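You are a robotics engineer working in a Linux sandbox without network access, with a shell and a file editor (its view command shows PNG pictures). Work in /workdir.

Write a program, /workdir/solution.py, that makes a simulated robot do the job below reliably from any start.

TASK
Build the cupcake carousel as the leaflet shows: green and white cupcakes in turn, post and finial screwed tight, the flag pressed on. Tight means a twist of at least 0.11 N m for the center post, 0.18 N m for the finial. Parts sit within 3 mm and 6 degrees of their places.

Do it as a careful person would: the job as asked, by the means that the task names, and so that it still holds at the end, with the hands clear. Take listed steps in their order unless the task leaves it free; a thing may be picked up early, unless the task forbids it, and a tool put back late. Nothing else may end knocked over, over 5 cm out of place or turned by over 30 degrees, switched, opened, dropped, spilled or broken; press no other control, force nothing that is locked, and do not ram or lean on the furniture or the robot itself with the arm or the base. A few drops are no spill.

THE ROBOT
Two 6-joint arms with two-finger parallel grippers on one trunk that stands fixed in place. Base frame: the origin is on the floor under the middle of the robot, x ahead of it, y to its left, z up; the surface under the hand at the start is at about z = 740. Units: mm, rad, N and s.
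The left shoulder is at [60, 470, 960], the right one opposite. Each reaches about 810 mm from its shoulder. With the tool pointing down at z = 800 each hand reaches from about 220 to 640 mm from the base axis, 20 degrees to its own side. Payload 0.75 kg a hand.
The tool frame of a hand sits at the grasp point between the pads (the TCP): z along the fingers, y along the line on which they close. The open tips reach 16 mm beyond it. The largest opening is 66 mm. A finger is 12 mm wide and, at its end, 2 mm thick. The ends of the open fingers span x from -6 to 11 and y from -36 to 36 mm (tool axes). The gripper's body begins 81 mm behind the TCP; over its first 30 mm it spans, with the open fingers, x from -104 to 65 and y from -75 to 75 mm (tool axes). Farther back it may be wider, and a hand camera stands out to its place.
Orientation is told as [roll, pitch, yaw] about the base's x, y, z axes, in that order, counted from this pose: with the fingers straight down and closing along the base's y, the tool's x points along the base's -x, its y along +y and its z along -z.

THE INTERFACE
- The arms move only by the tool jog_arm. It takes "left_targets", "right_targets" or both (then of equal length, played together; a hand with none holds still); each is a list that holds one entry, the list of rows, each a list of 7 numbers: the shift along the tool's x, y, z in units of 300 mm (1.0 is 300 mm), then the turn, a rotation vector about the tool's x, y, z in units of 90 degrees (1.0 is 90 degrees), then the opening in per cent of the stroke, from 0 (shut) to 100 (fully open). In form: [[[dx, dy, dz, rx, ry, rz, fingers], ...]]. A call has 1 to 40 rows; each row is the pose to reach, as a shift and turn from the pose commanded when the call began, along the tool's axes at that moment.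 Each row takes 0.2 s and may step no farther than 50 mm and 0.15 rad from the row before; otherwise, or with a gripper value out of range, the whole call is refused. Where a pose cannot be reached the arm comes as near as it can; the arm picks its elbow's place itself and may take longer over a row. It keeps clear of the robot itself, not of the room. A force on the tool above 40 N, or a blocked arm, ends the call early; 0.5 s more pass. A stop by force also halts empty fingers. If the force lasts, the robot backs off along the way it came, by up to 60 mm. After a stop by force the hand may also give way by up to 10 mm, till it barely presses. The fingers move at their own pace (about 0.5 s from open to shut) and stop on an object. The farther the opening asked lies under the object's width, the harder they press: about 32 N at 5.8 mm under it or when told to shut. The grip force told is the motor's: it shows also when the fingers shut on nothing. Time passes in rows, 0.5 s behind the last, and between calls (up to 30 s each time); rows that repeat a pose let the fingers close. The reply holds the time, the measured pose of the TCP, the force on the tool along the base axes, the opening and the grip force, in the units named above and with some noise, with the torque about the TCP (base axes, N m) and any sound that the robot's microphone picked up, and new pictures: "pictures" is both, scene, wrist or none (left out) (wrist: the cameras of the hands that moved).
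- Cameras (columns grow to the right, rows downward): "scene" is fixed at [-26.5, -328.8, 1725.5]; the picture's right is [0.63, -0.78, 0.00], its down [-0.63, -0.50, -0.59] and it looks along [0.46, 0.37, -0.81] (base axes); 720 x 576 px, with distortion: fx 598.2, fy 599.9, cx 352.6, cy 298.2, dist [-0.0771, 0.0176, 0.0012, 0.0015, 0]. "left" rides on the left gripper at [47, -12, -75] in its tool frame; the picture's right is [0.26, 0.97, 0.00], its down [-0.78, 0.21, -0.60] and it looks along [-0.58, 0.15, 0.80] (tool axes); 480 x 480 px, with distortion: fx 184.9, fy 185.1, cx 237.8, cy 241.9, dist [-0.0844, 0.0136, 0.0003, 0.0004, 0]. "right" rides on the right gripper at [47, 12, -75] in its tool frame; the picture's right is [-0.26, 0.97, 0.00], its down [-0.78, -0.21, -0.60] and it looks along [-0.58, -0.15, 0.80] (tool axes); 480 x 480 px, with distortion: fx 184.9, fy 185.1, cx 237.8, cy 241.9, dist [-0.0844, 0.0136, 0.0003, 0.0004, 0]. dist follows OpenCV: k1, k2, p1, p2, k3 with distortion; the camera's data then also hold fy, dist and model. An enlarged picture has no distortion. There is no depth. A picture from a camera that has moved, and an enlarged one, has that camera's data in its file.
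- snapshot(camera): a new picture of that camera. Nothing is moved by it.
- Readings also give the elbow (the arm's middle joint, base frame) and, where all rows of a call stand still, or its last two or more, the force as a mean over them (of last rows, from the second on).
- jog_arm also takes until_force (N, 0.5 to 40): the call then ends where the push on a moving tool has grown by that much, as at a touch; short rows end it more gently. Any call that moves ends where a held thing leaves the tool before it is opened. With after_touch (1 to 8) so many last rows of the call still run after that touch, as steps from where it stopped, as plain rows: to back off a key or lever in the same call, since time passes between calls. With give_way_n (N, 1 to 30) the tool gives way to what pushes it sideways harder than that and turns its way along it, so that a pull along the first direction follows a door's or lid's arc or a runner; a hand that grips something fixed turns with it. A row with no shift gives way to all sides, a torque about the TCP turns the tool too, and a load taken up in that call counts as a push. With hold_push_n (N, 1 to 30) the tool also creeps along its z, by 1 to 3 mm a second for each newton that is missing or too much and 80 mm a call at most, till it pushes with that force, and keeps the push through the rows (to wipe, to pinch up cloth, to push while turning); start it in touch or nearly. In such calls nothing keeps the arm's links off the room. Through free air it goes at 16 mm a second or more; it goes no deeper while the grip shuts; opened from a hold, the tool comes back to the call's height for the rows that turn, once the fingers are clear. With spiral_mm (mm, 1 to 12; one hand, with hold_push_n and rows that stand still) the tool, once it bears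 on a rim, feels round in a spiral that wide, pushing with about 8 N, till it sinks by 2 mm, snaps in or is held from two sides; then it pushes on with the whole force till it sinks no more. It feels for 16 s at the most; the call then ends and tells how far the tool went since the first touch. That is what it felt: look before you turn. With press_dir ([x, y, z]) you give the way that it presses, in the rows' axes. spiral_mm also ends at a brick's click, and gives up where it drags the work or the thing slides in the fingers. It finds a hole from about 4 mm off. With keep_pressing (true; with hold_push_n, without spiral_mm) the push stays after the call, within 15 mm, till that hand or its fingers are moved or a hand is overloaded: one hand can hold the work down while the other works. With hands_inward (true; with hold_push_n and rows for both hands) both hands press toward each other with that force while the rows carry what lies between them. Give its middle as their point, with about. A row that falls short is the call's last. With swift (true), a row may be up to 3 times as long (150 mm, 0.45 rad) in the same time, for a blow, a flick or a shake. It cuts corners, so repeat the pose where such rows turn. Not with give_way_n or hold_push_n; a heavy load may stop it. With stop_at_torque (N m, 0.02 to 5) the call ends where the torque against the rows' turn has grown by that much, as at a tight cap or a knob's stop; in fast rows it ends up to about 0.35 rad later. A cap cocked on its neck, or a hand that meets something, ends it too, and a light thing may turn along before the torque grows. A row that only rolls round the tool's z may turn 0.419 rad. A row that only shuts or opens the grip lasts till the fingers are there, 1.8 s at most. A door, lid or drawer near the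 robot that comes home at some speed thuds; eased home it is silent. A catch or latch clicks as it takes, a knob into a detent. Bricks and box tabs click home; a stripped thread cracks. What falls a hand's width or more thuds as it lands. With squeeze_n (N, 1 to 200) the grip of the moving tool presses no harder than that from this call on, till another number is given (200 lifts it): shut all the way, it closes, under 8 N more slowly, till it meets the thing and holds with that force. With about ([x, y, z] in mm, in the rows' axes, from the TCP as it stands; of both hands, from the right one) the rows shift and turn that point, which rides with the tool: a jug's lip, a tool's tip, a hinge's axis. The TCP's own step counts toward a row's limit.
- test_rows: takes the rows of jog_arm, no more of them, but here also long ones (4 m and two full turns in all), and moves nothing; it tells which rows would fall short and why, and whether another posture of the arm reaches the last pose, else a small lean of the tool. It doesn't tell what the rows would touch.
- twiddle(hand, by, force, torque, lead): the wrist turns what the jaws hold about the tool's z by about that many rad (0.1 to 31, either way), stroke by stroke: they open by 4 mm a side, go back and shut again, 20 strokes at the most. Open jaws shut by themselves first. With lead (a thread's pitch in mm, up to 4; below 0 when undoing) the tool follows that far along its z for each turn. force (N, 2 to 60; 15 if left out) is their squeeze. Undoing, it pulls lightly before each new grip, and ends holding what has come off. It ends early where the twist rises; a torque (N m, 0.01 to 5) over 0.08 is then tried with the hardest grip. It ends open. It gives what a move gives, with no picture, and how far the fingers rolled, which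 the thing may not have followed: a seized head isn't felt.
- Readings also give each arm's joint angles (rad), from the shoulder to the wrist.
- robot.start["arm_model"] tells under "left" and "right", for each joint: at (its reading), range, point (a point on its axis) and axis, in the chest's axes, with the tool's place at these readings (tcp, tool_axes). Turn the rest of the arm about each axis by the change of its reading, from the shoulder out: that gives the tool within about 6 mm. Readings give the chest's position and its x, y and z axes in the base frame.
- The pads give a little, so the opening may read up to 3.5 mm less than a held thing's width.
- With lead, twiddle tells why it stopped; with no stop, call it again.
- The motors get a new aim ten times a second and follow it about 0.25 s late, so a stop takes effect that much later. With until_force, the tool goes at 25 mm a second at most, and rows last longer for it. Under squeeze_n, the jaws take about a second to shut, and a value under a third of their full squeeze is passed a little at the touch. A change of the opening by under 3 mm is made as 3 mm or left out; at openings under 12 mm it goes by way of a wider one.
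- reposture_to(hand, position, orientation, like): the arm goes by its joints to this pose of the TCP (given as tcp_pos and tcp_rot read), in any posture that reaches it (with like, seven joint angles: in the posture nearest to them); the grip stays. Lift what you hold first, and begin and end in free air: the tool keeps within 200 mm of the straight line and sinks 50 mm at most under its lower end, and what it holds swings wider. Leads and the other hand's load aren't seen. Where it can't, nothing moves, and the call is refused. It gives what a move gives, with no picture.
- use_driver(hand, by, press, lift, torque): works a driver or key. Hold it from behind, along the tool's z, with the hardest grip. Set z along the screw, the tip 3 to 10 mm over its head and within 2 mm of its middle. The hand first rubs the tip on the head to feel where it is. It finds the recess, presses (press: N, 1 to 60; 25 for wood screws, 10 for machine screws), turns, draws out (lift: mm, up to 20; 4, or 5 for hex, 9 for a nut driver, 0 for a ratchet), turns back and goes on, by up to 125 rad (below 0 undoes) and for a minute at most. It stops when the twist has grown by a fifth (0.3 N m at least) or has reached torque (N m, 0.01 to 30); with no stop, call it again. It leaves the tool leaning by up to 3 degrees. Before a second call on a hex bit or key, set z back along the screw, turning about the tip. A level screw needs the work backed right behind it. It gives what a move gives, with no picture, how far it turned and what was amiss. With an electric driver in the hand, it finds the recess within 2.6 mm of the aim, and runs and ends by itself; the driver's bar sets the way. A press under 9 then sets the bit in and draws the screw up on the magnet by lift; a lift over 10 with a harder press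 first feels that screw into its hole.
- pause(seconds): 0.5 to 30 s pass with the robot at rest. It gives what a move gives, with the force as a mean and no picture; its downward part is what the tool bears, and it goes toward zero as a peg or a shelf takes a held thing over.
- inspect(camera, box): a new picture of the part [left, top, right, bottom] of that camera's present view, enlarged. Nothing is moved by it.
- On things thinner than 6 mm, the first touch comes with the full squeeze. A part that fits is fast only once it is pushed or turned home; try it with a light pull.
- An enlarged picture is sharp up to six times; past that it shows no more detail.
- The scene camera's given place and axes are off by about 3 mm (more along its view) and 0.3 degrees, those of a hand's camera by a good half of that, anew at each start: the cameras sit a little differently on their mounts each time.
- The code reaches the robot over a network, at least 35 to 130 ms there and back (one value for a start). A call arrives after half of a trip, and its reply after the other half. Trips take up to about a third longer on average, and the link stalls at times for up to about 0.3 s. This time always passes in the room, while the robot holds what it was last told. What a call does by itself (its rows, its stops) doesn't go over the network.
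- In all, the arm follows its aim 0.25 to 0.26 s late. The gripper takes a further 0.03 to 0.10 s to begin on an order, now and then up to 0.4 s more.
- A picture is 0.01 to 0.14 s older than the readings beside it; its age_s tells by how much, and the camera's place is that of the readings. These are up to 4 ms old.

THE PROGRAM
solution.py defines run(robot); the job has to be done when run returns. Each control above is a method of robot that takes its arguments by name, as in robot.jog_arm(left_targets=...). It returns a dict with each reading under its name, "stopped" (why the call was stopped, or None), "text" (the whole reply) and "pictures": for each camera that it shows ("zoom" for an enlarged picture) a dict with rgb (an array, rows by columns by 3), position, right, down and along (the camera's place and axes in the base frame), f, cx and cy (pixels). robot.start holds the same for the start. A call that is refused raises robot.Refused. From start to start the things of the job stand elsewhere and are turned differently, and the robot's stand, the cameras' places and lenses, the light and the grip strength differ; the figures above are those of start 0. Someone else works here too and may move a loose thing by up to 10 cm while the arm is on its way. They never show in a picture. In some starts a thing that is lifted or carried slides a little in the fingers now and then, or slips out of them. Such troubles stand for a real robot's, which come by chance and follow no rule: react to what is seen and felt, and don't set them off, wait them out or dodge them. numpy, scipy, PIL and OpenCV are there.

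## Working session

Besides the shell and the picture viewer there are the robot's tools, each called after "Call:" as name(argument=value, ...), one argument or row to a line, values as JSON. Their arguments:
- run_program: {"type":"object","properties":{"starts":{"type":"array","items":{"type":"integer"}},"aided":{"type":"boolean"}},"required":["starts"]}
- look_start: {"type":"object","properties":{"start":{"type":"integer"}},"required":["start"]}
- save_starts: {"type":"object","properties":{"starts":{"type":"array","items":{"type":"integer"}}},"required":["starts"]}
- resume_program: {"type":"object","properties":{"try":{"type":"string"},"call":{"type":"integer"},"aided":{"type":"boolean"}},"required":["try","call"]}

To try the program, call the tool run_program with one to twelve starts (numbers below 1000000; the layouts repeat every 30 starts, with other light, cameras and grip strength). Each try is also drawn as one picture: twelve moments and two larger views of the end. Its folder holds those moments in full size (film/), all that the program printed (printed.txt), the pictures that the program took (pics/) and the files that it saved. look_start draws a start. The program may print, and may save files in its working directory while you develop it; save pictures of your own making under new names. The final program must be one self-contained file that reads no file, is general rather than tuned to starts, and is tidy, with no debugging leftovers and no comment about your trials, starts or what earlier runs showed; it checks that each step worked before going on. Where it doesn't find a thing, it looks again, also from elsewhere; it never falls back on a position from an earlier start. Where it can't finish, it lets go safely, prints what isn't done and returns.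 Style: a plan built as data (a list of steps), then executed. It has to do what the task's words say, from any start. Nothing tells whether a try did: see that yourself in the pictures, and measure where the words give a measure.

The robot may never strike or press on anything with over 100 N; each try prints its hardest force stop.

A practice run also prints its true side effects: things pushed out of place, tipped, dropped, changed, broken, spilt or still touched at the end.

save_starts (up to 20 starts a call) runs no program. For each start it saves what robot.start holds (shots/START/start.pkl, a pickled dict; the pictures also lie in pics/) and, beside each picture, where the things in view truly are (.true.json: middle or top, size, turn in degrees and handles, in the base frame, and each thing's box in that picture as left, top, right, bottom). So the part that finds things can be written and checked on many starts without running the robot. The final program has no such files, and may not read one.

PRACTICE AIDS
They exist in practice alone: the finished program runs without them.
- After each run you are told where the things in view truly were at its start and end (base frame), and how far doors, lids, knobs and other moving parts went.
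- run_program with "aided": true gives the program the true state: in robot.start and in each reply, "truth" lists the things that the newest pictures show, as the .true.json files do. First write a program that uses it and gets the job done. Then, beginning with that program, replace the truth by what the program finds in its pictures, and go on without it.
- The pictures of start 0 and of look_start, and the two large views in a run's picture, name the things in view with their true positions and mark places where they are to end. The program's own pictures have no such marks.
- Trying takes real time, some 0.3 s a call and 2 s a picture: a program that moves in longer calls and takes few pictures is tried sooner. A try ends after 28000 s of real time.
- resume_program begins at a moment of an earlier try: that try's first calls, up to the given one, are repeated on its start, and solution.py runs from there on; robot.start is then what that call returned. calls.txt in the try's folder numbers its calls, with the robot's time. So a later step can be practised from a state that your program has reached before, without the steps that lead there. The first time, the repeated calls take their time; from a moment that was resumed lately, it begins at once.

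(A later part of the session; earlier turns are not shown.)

```bash
cd /workdir; cat dev/g_plan.py; cat dev/mock.py dev/fake.py; cat tmp/mk.sh tmp/n.sh tmp/ctx.sh tmp/ed.py; ls runs
```

```text
# ---------------------------------------------------------------- planning

BEARINGS = np.arange(48) * 7.5 * DEG
LEANS = np.array([-95, -80, -65, -55, -45, -37, -30, -23, -15, 0, 12, 22, 30, 37, 44, 51, 58, 65, 72, 80, 95]) * DEG
BACK_OFF = frame(-45 * Z)
EASY = 0.3
LEDGE = np.array([182, 837])  # x and z of the front edge of the robot's own platform


class Seat(Placed):
    """Where a part goes, the heights over it at which it may catch, and the turn that maps the place on itself."""

    def __init__(self, offset, parent=None, lips=(4.0,), period=0.0, slack=0.0):
        super().__init__(offset, parent)
        self.lips, self.depth, self.period = lips, lips[0], period
        self.slack = slack  # how high over the seat a part stands till it is screwed or pressed home


@functools.lru_cache(None)
def grips_on(kind):
    """Tool poses in a part's axes, by hold and lean and then by bearing, with a cost for each hold and lean."""
    grips = np.array([frame(Z * height, tool_axes(0.0, lean)) @ frame(-Z * short)
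                      for height, short in kind.holds for lean in LEANS])
    costs = (0.06 * np.arange(len(kind.holds))[:, None] + 0.06 * np.abs(LEANS - 25 * DEG)).ravel()
    foot_in_sight = (unit(-carry(grips, EYE[None])[:, 0]) * (grips[:, :3, :3] @ GAZE)).sum(1) > np.cos(48 * DEG)
    return spun(BEARINGS) @ grips[:, None], (costs + 0.2 * ~foot_in_sight)[:, None]


def best_link(kind, taking, placing, period):
    """From the ease of each grip at two places: the worth of the best carry between them, its ease and its grip."""
    grips, costs = grips_on(kind)
    step = max(1, round(period / BEARINGS[1]))
    placing = np.max([np.roll(placing, shift, 1) for shift in range(0, len(BEARINGS), step)], 0)
    ease = np.minimum(taking, placing)
    worth = ease + 0.1 * (taking + placing) - costs
    best = np.unravel_index(worth.argmax(), worth.shape)
    return worth[best], ease[best], grips[best]


class Room:
    """Knows what stands where, and finds grips and ways that keep clear of it."""

    def __init__(self, arms):
        self.arms, self.parts, self.fixtures, self.free_spots = arms, [], np.zeros((0, 8)), np.zeros((0, 3))
        self.wall = 700.0  # the y up to which there is room on the left
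        self.daring = 0.0  # by how many mm a grip may come closer to things than is comfortable
        self.whim, self.dice = 0.0, np.random.default_rng(0)  # how much chance is mixed into the choice of a grip

    def loose(self, kind):
        return [part for part in self.parts if part.kind is kind and not part.done]

    def other(self, arm):
        return self.arms[arm is self.arms[0]]

    def bulk(self, arm, angles, margin=0.0):
        """Cylinders that cover an arm's forearm and hand."""
        middles, sizes = arm.balls(np.atleast_2d(angles))
        return np.array([(*middle, *Z, size + margin, size + margin)
                         for row in middles for middle, size in zip(row, sizes) if size > 8])

    def solids(self, without=()):
        columns = [(*arm.chain.shoulder - 160 * Z, *Z, 95, 200) for arm in self.arms]
        return np.vstack([self.fixtures, columns, solids_of(part for part in self.parts if part not in without)])

    def clearance(self, arm, angles, gap=None, loaded=True, solids=None):
        """The least room around an arm at each of these joint angles, up to 40 mm."""
        if solids is None:
            solids = np.vstack([self.solids([arm.load]), self.bulk(self.other(arm), self.other(arm).angles, 18)])
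        middles, radii = arm.balls(angles, gap, loaded)
        beyond = middles[..., ::2] - LEDGE
        ledge = length(np.maximum(beyond, 0)) + np.minimum(beyond.max(-1), 0)
        room = np.min([middles[..., 2] - TABLE, self.wall - middles[..., 1], 830 + middles[..., 1], ledge], 0) - radii
        points, axes = middles.reshape(-1, 3), solids[:, 3:6]
        reach = solids[:, 6:7] * np.sqrt(np.maximum(1 - axes ** 2, 0)) + solids[:, 7:8] * np.abs(axes) + 60
        near = ((solids[:, :3] + reach > points.min(0)) & (solids[:, :3] - reach < points.max(0))).all(1)
        for block in np.array_split(solids[near], near.sum() * len(points) // 200000 + 1):
            if len(block):
                room = np.minimum(room, distances(np.float32(middles), np.float32(block)).min(-1) - radii)
        return np.minimum(room.min(-1), 40)

    def route(self, arm, goal, margin, tipping, scatter):
        """Corners in joint space of a way to a goal that keeps a margin and tips a load by so much at most."""
        ends, gap = np.array([arm.angles, goal]), max(arm.gap, arm.opening)
        poses, tight = arm.pose_at(ends), self.clearance(arm, ends, gap) - 1.5
        plumb = unit(poses[:, 2, :3].sum(0))
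        upright = np.cos(min(np.arccos(min(poses[0, 2, :3] @ plumb, 1)) + tipping, np.pi)) if arm.load else -1

        def clear(angles):
            away = arm.chain.travel(angles[:, None], ends)
            room = self.clearance(arm, angles, gap) >= np.minimum((tight + 0.008 * margin * away).min(1), margin)
            return room & (arm.pose_at(angles)[:, 2, :3] @ plumb >= upright)

        @functools.lru_cache(None)
        def joined(first, second):
            line = np.linspace(nodes[first], nodes[second], int(spans[first, second] / 12) + 3)[1:-1]
            return all(clear(line[start::4]).all() for start in (2, 0, 1, 3) if start < len(line))

        anchors = np.vstack([poses, blend(*poses, 2)[:1]])
        inward = unit((arm.chain.shoulder - anchors[:, :3, 3]) * [1, 1, 0])
        nodes = np.vstack([arm.solve(frame(up * Z + back * inward) @ anchors)
                           for up in (0, 35, 80, 140, 220) for back in (0, 50, 120, 200)][1:]
                          + [arm.solve(poses @ frame(-back * Z)) for back in (40, 100)] + [arm.parking])
        seeds = np.vstack([nodes, np.repeat(ends, 10, 0)])
        nodes = np.vstack([nodes] + [seeds + self.dice.normal(0, spread, seeds.shape) for spread in scatter])
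        nodes = nodes[arm.chain.leeway(nodes) > 0.03]
        nodes = np.vstack([ends, nodes[clear(nodes)]])
        spans = arm.chain.travel(nodes[:, None], nodes)
        costs = 20 + spans + spans ** 2 * (len(scatter) - 1) / 600
        for _ in range(400):
            before, way = dijkstra(costs, indices=0, return_predecessors=True)[1], [1]
            if before[1] < 0:
                break
            while way[-1]:
                way.append(before[way[-1]])
            blocked = [leg for leg in zip(way, way[1:]) if not joined(*leg)]
            if not blocked:
                return nodes[way[::-1]]
            for leg in blocked:
                costs[leg] = costs[leg[::-1]] = np.inf

    def go(self, arm, goal, speed=160.0, alone=False):
        """Takes an arm to a goal; if the other one is in the way, that is parked first."""
        other = self.other(arm)
        crowded = self.clearance(arm, goal, solids=self.bulk(other, other.angles, 18)) < 15
        for margin, tipping, scatter in ((16, 0.55, [0.15]), (16, 1.0, [0.15, 0.3]), (9, 2.5, [0.07, 0.15, 0.3, 0.5])):
            if crowded and not alone and other.chain.travel(other.angles, other.parking) > 20:
                try:
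                    self.go(other, other.parking, alone=True)
                except Trouble:
                    self.go(arm, arm.parking, alone=True)
                    self.go(other, other.parking, alone=True)
            corners = self.route(arm, goal, margin, tipping, scatter)
            if corners is not None:
                arm.drift[:] = 0
                return arm.follow(arm.paced(corners, speed * margin / 16))
            crowded = True
        raise Trouble(f"the {arm.side} arm has no free way")

    def ease(self, arm, part, pose, tools, depth, gap):
        """How comfortably a hand gets to, from and up from a part with each tool pose: 1 is well, below 0 not at all."""
        shape, tools = tools.shape[:-2], tools.reshape(-1, 4, 4)
        stages = [tools, tools @ BACK_OFF, tools @ frame(BACK_OFF[:3, 3] / 2)]
        stages += [raised(tools, height) for height in np.linspace(0, depth + 12, 2 + int(depth / 40))[1:]]
        angles = arm.solve(np.array(stages))
        ease = np.minimum(arm.chain.leeway(angles).min(0) / 0.22, 1)
        ease[np.abs(angles - angles[0]).max((0, 2)) > 0.5 + depth / 200] = -1
        around, own = self.solids([part]), solids_of([Part(part.kind, pose)]) - np.repeat([0, 2], [6, 2])
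        for stage, joints in enumerate(angles):
            able = np.flatnonzero(ease > 0)
            solids = np.vstack([around, own]) if stage < 3 else around
            for batch in np.array_split(able, len(able) // 100 + 1) if len(able) else ():
                room = self.clearance(arm, joints[batch], min(gap, FULL_GAP), False, solids) + self.daring
                ease[batch] = np.minimum(ease[batch], np.interp(room, [-20, 0, 2.5, 5, 9, 20], [-1, 0, 0.35, 0.7, 0.9, 1]))
        awkward = 0.1 * np.arccos(np.clip(-tools[:, 2, 2], -1, 1)) ** 2 + 0.04 * angles[0, :, 3] ** 2
        return (ease / (1 + awkward)).reshape(shape)

    def ease_at(self, arm, part, pose, depth=16.0):
        """The ease of every grip on a part in a pose."""
        ease = self.ease(arm, part, pose, pose @ grips_on(part.kind)[0], depth, part.kind.width + 2 * part.kind.play)
        return ease * (1 - self.whim * self.dice.random((len(ease), 1)))

    def placing(self, arm, seat):
        """The easiest tool pose that puts what an arm holds on a seat, with its ease."""
        grip, spins = inverse(arm.load.pose) @ arm.pose, np.arange(0, 2 * np.pi - 0.01, seat.period or BEARINGS[1])
        start = 0 if seat.period else heading((inverse(seat.pose) @ arm.load.pose)[:3, 0])
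        tools = seat.pose @ spun(start + spins) @ grip
        ease = self.ease(arm, arm.load, seat.pose, tools, seat.depth, arm.load.kind.width + 10)
        best = (ease + 0.3 * arm.chain.leeway(arm.solve(tools)).clip(-1, 0.5) + 0.02 * np.cos(spins)).argmax()
        return ease[best], tools[best]

    def rests(self, part, sockets):
        """Places where a part may wait for another grip."""
        if part.kind is POLE:
            return [seat for seat in sockets if Part(POLE, seat.pose).gap_to(set(self.parts) - {part, seat.parent}) > 0]
        room = distances(self.free_spots + 12 * Z, self.solids([part])).min(1) - part.kind.solids[0][2]
        worth = np.minimum(room, 70) - 0.25 * np.max([length(self.free_spots - arm.chain.shoulder) for arm in self.arms], 0)
        spots = []
        while len(spots) < 3 and (room > 20).any():
            spots.append(self.free_spots[np.where(room > 20, worth, -np.inf).argmax()])
            room[length(self.free_spots - spots[-1]) < 90] = 0
        seats = [Seat(frame(spot)) for spot in spots]
        if part.lying:
            rests = resting_poses(part.kind, True)
            seats += [Seat(frame(spot - TABLE * Z) @ rest) for spot in spots[:2] for rest in rests[::len(rests) // 6]]
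        return seats

    def choose(self, parts, seat, sockets):
        """Which arm takes which part with which grip, and where to: the seat, or a rest on the way to it."""
        kind = parts[0].kind
        placing = {arm: self.ease_at(arm, parts[0], seat.pose, seat.depth) for arm in self.arms}
        taking = {(arm, part): self.ease_at(arm, part, part.pose) for arm in self.arms for part in parts}
        plans = [(*best_link(kind, table, placing[arm], seat.period), arm, part, seat)
                 for (arm, part), table in taking.items()]
        if max(plan[1] for plan in plans) < 2 * EASY:
            part = max(parts, key=lambda part: max(taking[arm, part].max() for arm in self.arms))
            for rest in self.rests(part, sockets):
                there = {arm: self.ease_at(arm, part, rest.pose) for arm in self.arms}
                onward = max(best_link(kind, there[arm], placing[arm], seat.period)[:2] for arm in self.arms)
                for arm in self.arms:
                    worth, ease, grip = best_link(kind, taking[arm, part], there[arm], 0.0)
                    plans.append((min(worth, onward[0]) - EASY, min(ease, onward[1]), grip, arm, part, rest))
        _, ease, grip, arm, part, stop = max(plans, key=lambda plan: (plan[1] > 0, plan[0]))
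        if ease <= 0:
            raise Hemmed(f"no hand can bring a {kind.name} to its place")
        return arm, part, grip, stop
# runs the planner and the motion code on a known layout, with looking switched off
import sys,os,json,glob,pickle,time; sys.path[:0]=['/workdir','/workdir/dev']
import numpy as np
os.makedirs('/workdir/tmp/w%d'%os.getpid(),exist_ok=True); os.chdir('/workdir/tmp/w%d'%os.getpid())
import solution as S, fake
g=S.__dict__; globals().update({k:v for k,v in g.items() if not k.startswith('__')})
def layout(s):
    decks=pickle.load(open('/workdir/tmp/decks.pkl','rb')); T={}
    for k,p in ((0,(450,153)),(11,(444,100)),(19,(495,0)),(10,(495,160))): decks[k]=frame([*p,756],about(2,30*DEG))
    decks[s][2,3]=760
    for c in('scene','left','right'):
        for t in json.load(open(f'/workdir/shots/{s}/pics/000_{c}.true.json'))['things']: T[t['name'],tuple(t['centre'])]=t
    K={'center post':POST,'mirror drum':DRUM,'twisted pole':POLE,'striped canopy':CANOPY,'finial':FINIAL,'mini cupcake':GREEN_CUPCAKE}; parts=[]; n=0
    for t in T.values():
        k=K.get(t['name'])
        if k is None: continue
        if k is GREEN_CUPCAKE: n+=1; k=(GREEN_CUPCAKE,WHITE_CUPCAKE)[n%2]
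        P=frame([*t['centre'][:2],k.stand],about(2,t['yaw']*DEG))
        if k is FINIAL: P=frame([*t['centre'][:2],t['centre'][2]-754],about(2,t['yaw']*DEG))@resting_poses(k,True)[9]
        parts.append(Part(k,P))
        if k is POST: parts.append(Part(FLAG,P@frame([140,0,0],about(2,np.pi/2))))
    return decks[s],parts
def patch(s):
    deck,parts=layout(s); E=S.Eyes
    def calibrate(e):
        for a in e.arms: e.room.go(a,a.parking)
        b=e.base=Part(BASE,deck); far=heading(deck[:3,3]-e.arms[0].chain.shoulder)-heading(deck[:3,0]); b.ride_on(None,deck@spun(far-wrap(far,BASE.period))); b.done=True
        e.room.parts=[b]+parts; e.note_fixtures(); return []
    def check_seat(e,a,p,st):
        if p is not a.load and p.kind in (POST,FINIAL) and getattr(p,'strokes',0):
            p.ride_on(p.parent,raised(st.pose@spun(spin_on(st,p)),max(5-0.5*p.strokes,0.)))
        return .9,.9
    E.calibrate=calibrate; E.survey=lambda e,v=():None; E.check_part=lambda e,a,p,u=False:.9; E.check_grip=lambda e,a:.9; E.check_seat=check_seat
    if not hasattr(S.Hands,'_so'):
        S.Hands._so=S.Hands.shut_on; S.Hands._st=S.Hands.stroke; S.Hands._pr=S.Hands.press
        def shut(h,arm,part,sq): R.width[arm.side]=part.kind.width-1.5; return S.Hands._so(h,arm,part,sq)
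        def stroke(h,arm,part,*a): part.strokes=getattr(part,'strokes',0)+1; S.Hands._st(h,arm,part,*a); return [0.,0.3*(part.strokes>11)]
        def press(h,arm,f):
            S.Hands._pr(h,arm,f)
            if f>5: arm.load.ride_on(arm.load.parent,raised(arm.load.pose,-offset_from(S.SEAT[0],arm.load)[1]))
        S.Hands.shut_on=shut; S.Hands.stroke=stroke; S.Hands.press=press
for s in map(int,sys.argv[1:]):
    patch(s); R=fake.make(g,s); t0=time.time(); S.note('START',s); S.run(R); print(s,'cpu %.0f sim %.0f calls %d'%(time.time()-t0,R.r['time_s'],R.calls),os.getcwd(),flush=True)
# a kinematic stand-in for the robot, to catch slips of the pen before a real run
import pickle, numpy as np
def make(g,s):
    start=pickle.load(open(f'/workdir/shots/{s}/start.pkl','rb'))
    class Fake:
        class Refused(Exception): pass
        def __init__(f):
            f.start=start; f.r={k:v for k,v in start.items() if k not in('pictures','arm_model')}; f.r['stopped']=None; f.r['text']=''
            f.T={h:g['frame'](start[h+'_tcp_pos'],g['Rotation'].from_euler('xyz',start[h+'_tcp_rot']).as_matrix()@g['TOOL_DOWN']) for h in('left','right')}
            f.m={h:g['inverse'](f.T[h])@g['told_pose'](start['pictures'][h]) for h in f.T}; f.arm={}; f.P=dict(f.T); f.calls=0; f.pics=0; f.width={}
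        def upd(f,h):
            a=g['ARMS'][h=='right']; q=a.chain.solve(f.T[h]); sg=a.sag(q+a.sag(q,a.push),a.push); q2=q+sg; fr=g['FRICTION']+.4*abs(sg)
            old=a.chain.solve(f.P[h]); q2=np.clip(old,q2-fr,q2+fr); P=f.P[h]=a.chain.pose(q2)
            f.r[h+'_tcp_pos']=P[:3,3].tolist(); f.r[h+'_tcp_rot']=g['Rotation'].from_matrix(P[:3,:3]@g['TOOL_DOWN']).as_euler('xyz').tolist(); f.calls+=1
            return dict(f.r)
        def reposture_to(f,hand,position,orientation,like=None):
            f.T[hand]=g['frame'](position,g['Rotation'].from_euler('xyz',orientation).as_matrix()@g['TOOL_DOWN']); return f.upd(hand)
        def jog_arm(f,pictures=None,**kw):
            for h in f.T:
                if h+'_targets' in kw:
                    rows=np.array(kw[h+'_targets'][0]); assert len(rows)<=40 and np.isfinite(rows).all()
                    T0=f.T[h]
                    for row in rows[-8:]: f.T[h]=T0@g['nudge'](row[:6]*np.repeat([300,np.pi/2],3)); f.upd(h); f.calls-=1
                    f.r[h+'_finger_gap']=rows[-1,6]*.66 or f.width[h]; f.r['time_s']+=.2*len(rows)+.6; r=f.upd(h)
            return r
        def pause(f,seconds): f.r['time_s']+=seconds; return dict(f.r)
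        def pic(f,c):
            p=dict(start['pictures'][c]); f.pics+=1
            if c in f.T: T=f.P[c]@f.m[c]; p.update(position=T[:3,3],right=T[:3,0],down=T[:3,1],along=T[:3,2])
            return p
        def snapshot(f,camera): return dict(pictures={camera:f.pic(camera)})
        def inspect(f,camera,box): return dict(pictures={'zoom':f.pic(camera)})
    return Fake()
#!/bin/bash
cd /workdir; rm -rf tmp/w[0-9]*; ./build.sh x_watch x_log x_hook x7 >/dev/null
printf '%s\n' "$@" | xargs -P2 -I{} sh -c 'timeout 270 python3 dev/mock.py {} > tmp/mk{}.txt 2>&1; d=$(tail -n1 tmp/mk{}.txt | sed "s/.* //"); cp $d/note.txt tmp/mknote{}.txt'
for s in "$@"; do tail -n1 tmp/mk$s.txt | cut -c1-40; grep -E "PRINT|Trace|Error|draw_rack" tmp/mknote$s.txt | grep -v "is built" | cut -c1-150 | head -${H:-6}; done
#!/bin/bash
# usage n.sh dir [from] [to]
sed -e 's/ r[0-9]* c[0-9]*\]/]/' -e 's/\["left joints.*//' -e 's/\["right joints.*//' -e 's/center post/post/g' -e 's/seat\[[^]]*\]//g' -e 's/  */ /g' $1/note.txt | grep -v "base yaw" | sed -n "${2:-1},${3:-9999}p" | cut -c1-${W:-260}
#!/bin/bash
# ctx.sh dir pattern nth before after
n=$(grep -n "$2" $1/note.txt | sed -n "${3:-1}p" | cut -d: -f1); W=${W:-215} tmp/n.sh $1 $((n-${4:-10})) $((n+${5:-0})) | grep -v "home_in\|PRINT\|attempt.*RAISES" | sed -e 's/ trim\[[^]]*\]//' -e 's/ F \[/ F[/' -e 's/cupcake/c./g' -e 's/mid\[[^]]*\]//'
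def sub(f,a,b):
    f='/workdir/dev/'+f+'.py'; s=open(f).read(); assert s.count(a)==1,(f,a,s.count(a)); open(f,'w').write(s.replace(a,b))
def cut(f,a,b,new):
    """replaces from the start of a up to (not including) b"""
    f='/workdir/dev/'+f+'.py'; s=open(f).read(); assert s.count(a)==1,(f,a,s.count(a)); i=s.index(a); j=s.index(b,i+len(a)) if b else len(s); open(f,'w').write(s[:i]+new+s[j:])
002_start0
003_start1
003_start4
003_start6
003_start7
004_start11
004_start4
004_start7
005_start11
005_start4
005_start7
006_start11
006_start4
007_start12
007_start6
007_start8
008_start0
008_start8
009_start0
009_start1
009_start11
009_start13
009_start14
009_start18
009_start19
009_start2
009_start3
009_start5
010_start0
010_start1
010_start11
010_start13
010_start18
010_start2
010_start3
010_start5
011_start0
011_start1
011_start13
011_start16
011_start18
011_start19
011_start3
011_start7
```

View /workdir/tmp/a.jpg

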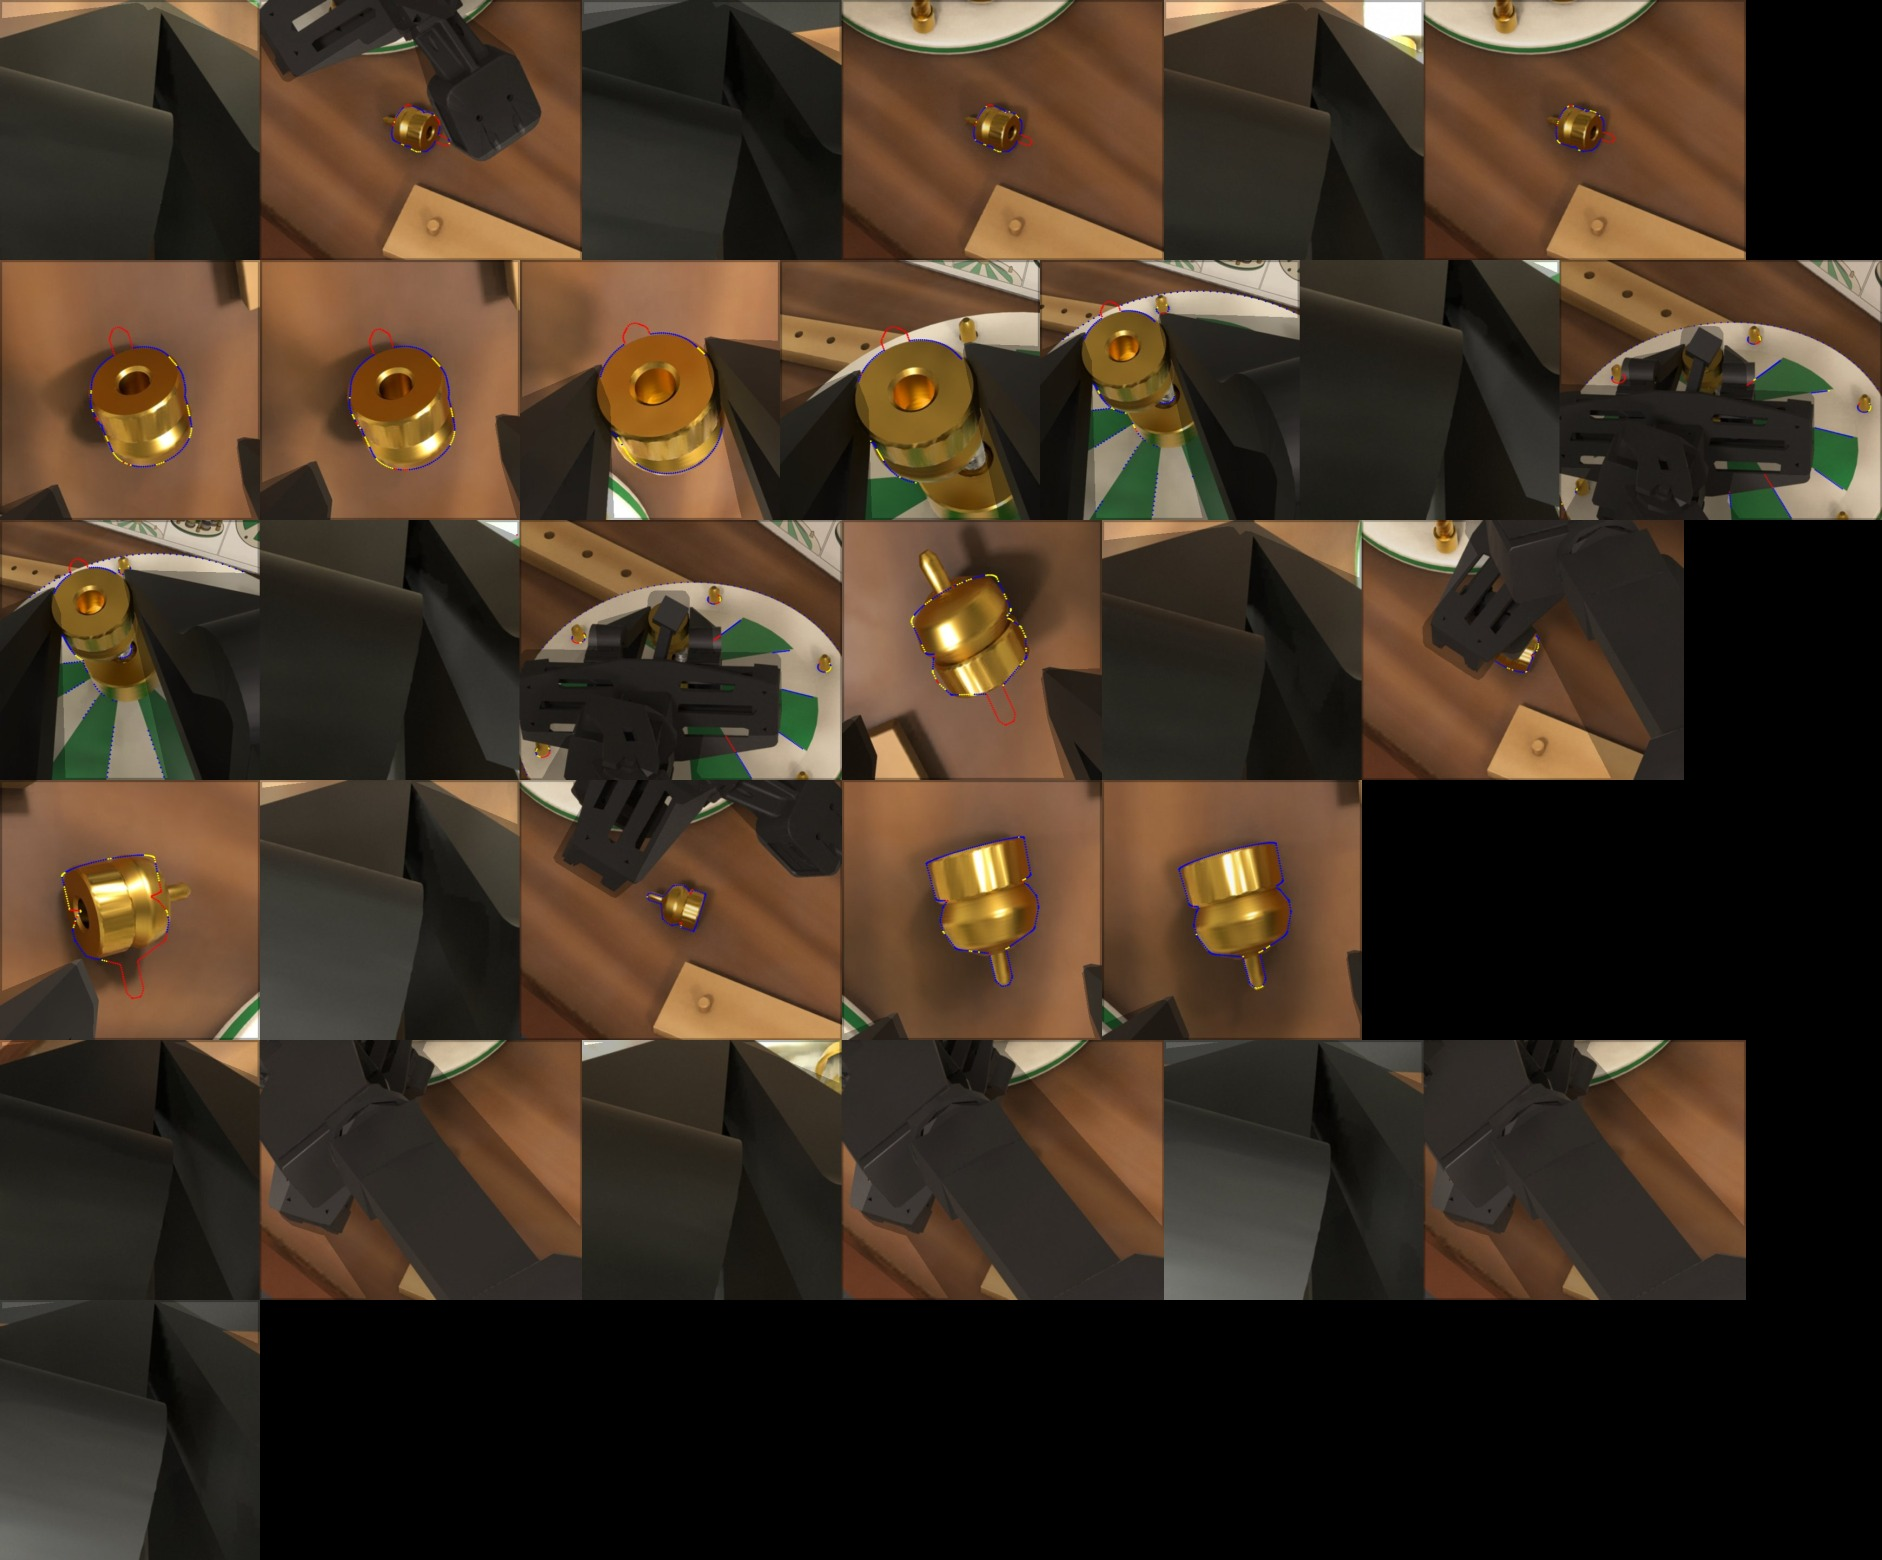

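```bash
cd /workdir; grep -n "flag" runs/011_start3/note.txt | head -3; n=$(grep -n ">> attempt flag" runs/011_start3/note.txt | head -1 | cut -d: -f1); W=200 tmp/n.sh runs/011_start3 $n $((n+32)); ls runs/011_start3/v*.jpg | tail -42 | head -30
```

```text
431:[845 1321s r1862 c71] >> attempt flag16
432:[845 1321s r1862 c72] choose [1] seat[443. 100. 961.] [6] -> (right flag T[ 6.3  0.8 17.4] lean-45 seat[443. 100. 961.]) 
433:[847 1327s r1870 c72] check_part right flag -> 0.40 mid[ 323.2 -232.5  778.8] true d pole[122. 232.  49.] slant0
[845 1321s] >> attempt flag16
[845 1321s] choose [1] [6] -> (right flag T[ 6.3 0.8 17.4] lean-45 ) 
[847 1327s] check_part right flag -> 0.40 mid[ 323.2 -232.5 778.8] true d pole[122. 232. 49.] slant0
[849 1329s] check_part right flag -> 0.41 mid[ 323.3 -232.8 778.4] true d pole[122. 233. 50.] slant0
[850 1331s] home_in T[ 329.7 -232.5 765.7] lean-45 -> 1.37 
[851 1333s] shut_on right flag 200.00 -> None gap 11.7 force 33.4
[853 1334s] check_grip right -> 0.42 grip[0.8 0.5 1.7][ 0.4 -0.5 1.1] gap11.7
[853 1334s] placing right -> (0.73 T[440.8 91.5 980.4] lean-46) 
[856 1343s] check_grip right -> 0.49 grip[0.6 0.8 1.9][-0.1 20.9 1.6] gap11.7
[859 1343s] check_seat right flag -> (0.37 0.80) off[ 0.7 5.4 26.1] tilt[ -2.6 -10.8] grip[0.3 0.7 2.1][-0.5 9.9 1.9] gap11.7 trim[ 1.2 -0. -0.6 -0.1 -0.1 0. ] base[443.4 98.6] mid[ 442.7 98.6 1017.2]
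[859 1343s] placing right -> (0.36 T[439.6 91.6 981.6] lean-36) 
[861 1347s] check_grip right -> 0.47 grip[-1.9 -0.3 7.3][-0.9 19.5 1.6] gap11.7
[864 1347s] check_seat right flag -> (0.22 0.81) off[ 4.7 11.6 16.1] tilt[ -3.8 -10.3] grip[ 4.5 0.7 14.4][-1. 20.1 2.5] gap11.7 trim[ 0.7 0.3 -0.8 -0.1 -0.1 0.1] base[443.3 98.7] mid[ 445.9 105.2 100
[865 1347s] check_grip right -> 0.52 grip[ 3.4 1.3 14.8][-1.1 19.7 3. ] gap11.7
[865 1347s] placing right -> (-1.00 T[442. 82.9 992. ] lean-26) 
[865 1347s] put right (12.00 20.00 27.00 32.00) RAISES the flag can't be put there as it is held
[865 1347s] attempt flag16 RAISES the flag can't be put there as it is held
[865 1347s] PRINT Trying again: the flag can't be put there as it is held.
[865 1347s] >> mend flag16 [1]
[866 1347s] check_grip right -> 0.47 grip[-2. 0.2 18.6][-0.8 8.4 3.1] gap11.7
[866 1347s] >> attempt flag16
[866 1347s] placing right -> (0.87 T[436.9 84. 996.2] lean-37) 
[868 1351s] check_grip right -> 0.52 grip[-4.6 -0.8 22.8][-0.7 52.9 4.5] gap11.7
[871 1351s] check_seat right flag -> (0.18 0.79) off[ 2.9 13.5 27. ] tilt[-12.6 -37.5] grip[-2.2 -1. 22.9][-1. 51.1 7.6] gap11.7 trim[ 0.7 0.4 -0.4 0.1 -0. 0.1] base[443.4 98.6] mid[ 439.5 92.8 1010.5
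[872 1351s] check_grip right -> 0.52 grip[-1.2 -0.7 22.2][-0.6 53.5 8.1] gap11.7
[872 1351s] placing right -> (-1.02 T[ 441.4 97.2 1001.9] lean8) 
[872 1351s] put right (12.00 20.00 27.00 32.00) RAISES the flag can't be put there as it is held
[872 1351s] attempt flag16 RAISES the flag can't be put there as it is held
[872 1351s] PRINT Trying again: the flag can't be put there as it is held.
[872 1351s] >> mend flag16 [2]
[873 1351s] check_grip right -> 0.50 grip[-1.4 -0.9 21.9][-0.5 54. 8.3] gap11.7
[873 1351s] placing right -> (0.86 T[281.4 -0.6 779.8] lean10) 
[873 1351s] placing right -> (0.86 T[ 441.4 -100.6 779.8] lean10) 
runs/011_start3/v0628_seat.jpg
runs/011_start3/v0633_seat.jpg
runs/011_start3/v0636_part.jpg
runs/011_start3/v0639_part.jpg
runs/011_start3/v0642_part.jpg
runs/011_start3/v0643_part.jpg
runs/011_start3/v0667_part.jpg
runs/011_start3/v0669_part.jpg
runs/011_start3/v0671_part.jpg
runs/011_start3/v0675_grip.jpg
runs/011_start3/v0678_grip.jpg
runs/011_start3/v0681_seat.jpg
runs/011_start3/v0689_seat.jpg
runs/011_start3/v0699_seat.jpg
runs/011_start3/v0704_seat.jpg
runs/011_start3/v0707_part.jpg
runs/011_start3/v0709_part.jpg
runs/011_start3/v0714_seat.jpg
runs/011_start3/v0732_seat.jpg
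runs/011_start3/v0749_seat.jpg
runs/011_start3/v0766_seat.jpg
runs/011_start3/v0783_seat.jpg
runs/011_start3/v0798_seat.jpg
runs/011_start3/v0813_seat.jpg
runs/011_start3/v0829_seat.jpg
runs/011_start3/v0844_seat.jpg
runs/011_start3/v0847_part.jpg
runs/011_start3/v0849_part.jpg
runs/011_start3/v0853_grip.jpg
runs/011_start3/v0856_grip.jpg
```

```bash
cd /workdir; cd runs/011_start3; python3 ../../dev/mont.py 3 420 v0847_part.jpg v0849_part.jpg v0853_grip.jpg v0856_grip.jpg v0861_grip.jpg v0865_grip.jpg; ls -la ../../tmp/a.jpg tmp/a.jpg 2>&1; cat ../../dev/mont.py; ls | head -20; ls pics | wc -l; ls pics | tail -5
```

```text
ls: cannot access 'tmp/a.jpg': No such file or directory
-rw-r--r-- 1 agent agent 352062 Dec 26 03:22 ../../tmp/a.jpg
import sys, cv2, numpy as np
def mont(files, cols=None, out='tmp/a.jpg', h=None, width=1900):
    ims=[cv2.imread(f) if isinstance(f,str) else f for f in files]
    if h: ims=[cv2.resize(i,(max(int(i.shape[1]*h/i.shape[0]),1),h),interpolation=cv2.INTER_AREA) for i in ims]
    rows=[[]]
    for i in ims:
        if rows[-1] and (len(rows[-1])==cols if cols else sum(j.shape[1] for j in rows[-1])+i.shape[1]>width): rows.append([])
        rows[-1].append(i)
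    W=max(sum(j.shape[1] for j in r) for r in rows); H=[max(j.shape[0] for j in r) for r in rows]
    M=np.zeros((sum(H),W,3),np.uint8); y=0
    for r,hh in zip(rows,H):
        x=0
        for i in r: M[y:y+i.shape[0],x:x+i.shape[1]]=i; x+=i.shape[1]
        y+=hh
    s=min(1,2000/max(M.shape[:2]))
    if s<1: M=cv2.resize(M,None,fx=s,fy=s,interpolation=cv2.INTER_AREA)
    cv2.imwrite(out,M,[cv2.IMWRITE_JPEG_QUALITY,92])
if __name__=='__main__':
    mont(sys.argv[3:], int(sys.argv[1]) or None, h=int(sys.argv[2]) or None)
calls.txt
film
film.png
log.pkl
note.txt
pics
printed.txt
solution.py
v0063_part.jpg
v0065_part.jpg
v0070_grip.jpg
v0073_grip.jpg
v0076_seat.jpg
v0086_seat.jpg
v0091_seat.jpg
v0093_part.jpg
v0095_part.jpg
v0099_seat.jpg
v0114_seat.jpg
v0132_seat.jpg
1028
993_left.png
995_left.json
995_left.png
997_left.json
997_left.png
```

```bash
cd /workdir; R=runs/011_start3; python3 dev/mont.py 0 400 $R/v0847_part.jpg $R/v0849_part.jpg $R/v0853_grip.jpg $R/v0856_grip.jpg $R/v0859_seat.jpg $R/v0861_grip.jpg  $R/v0864_seat.jpg; ls -la tmp/a.jpg; head -5 $R/calls.txt; sed -n 845,866p $R/calls.txt | cut -c1-200; ls $R/pics | sort -n | sed -n 700,720p
```

```text
-rw-r--r-- 1 agent agent 299568 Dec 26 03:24 tmp/a.jpg
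1 0.8 s reposture_to
2 1.6 s reposture_to
3 5.0 s jog_arm
4 9.0 s jog_arm
5 9.1 s inspect
845 1321.0 s jog_arm
846 1327.2 s jog_arm
847 1327.3 s inspect
848 1328.7 s jog_arm
849 1328.8 s inspect
850 1330.8 s jog_arm
851 1332.6 s jog_arm
852 1334.4 s jog_arm
853 1334.4 s inspect
854 1337.3 s jog_arm
855 1342.8 s jog_arm
856 1342.9 s inspect
857 1343.4 s inspect
858 1343.5 s inspect
859 1343.5 s inspect
860 1346.7 s jog_arm
861 1346.7 s inspect
862 1347.2 s inspect
863 1347.3 s inspect
864 1347.4 s inspect
865 1348.5 s inspect
866 1349.0 s inspect
950_left.png
953_right.json
953_right.png
955_right.json
955_right.png
957_right.json
957_right.png
959_right.json
959_right.png
961_zoom.json
961_zoom.png
962_zoom.json
962_zoom.png
963_zoom.json
963_zoom.png
965_left.json
965_left.png
967_left.json
967_left.png
969_left.json
969_left.png
```

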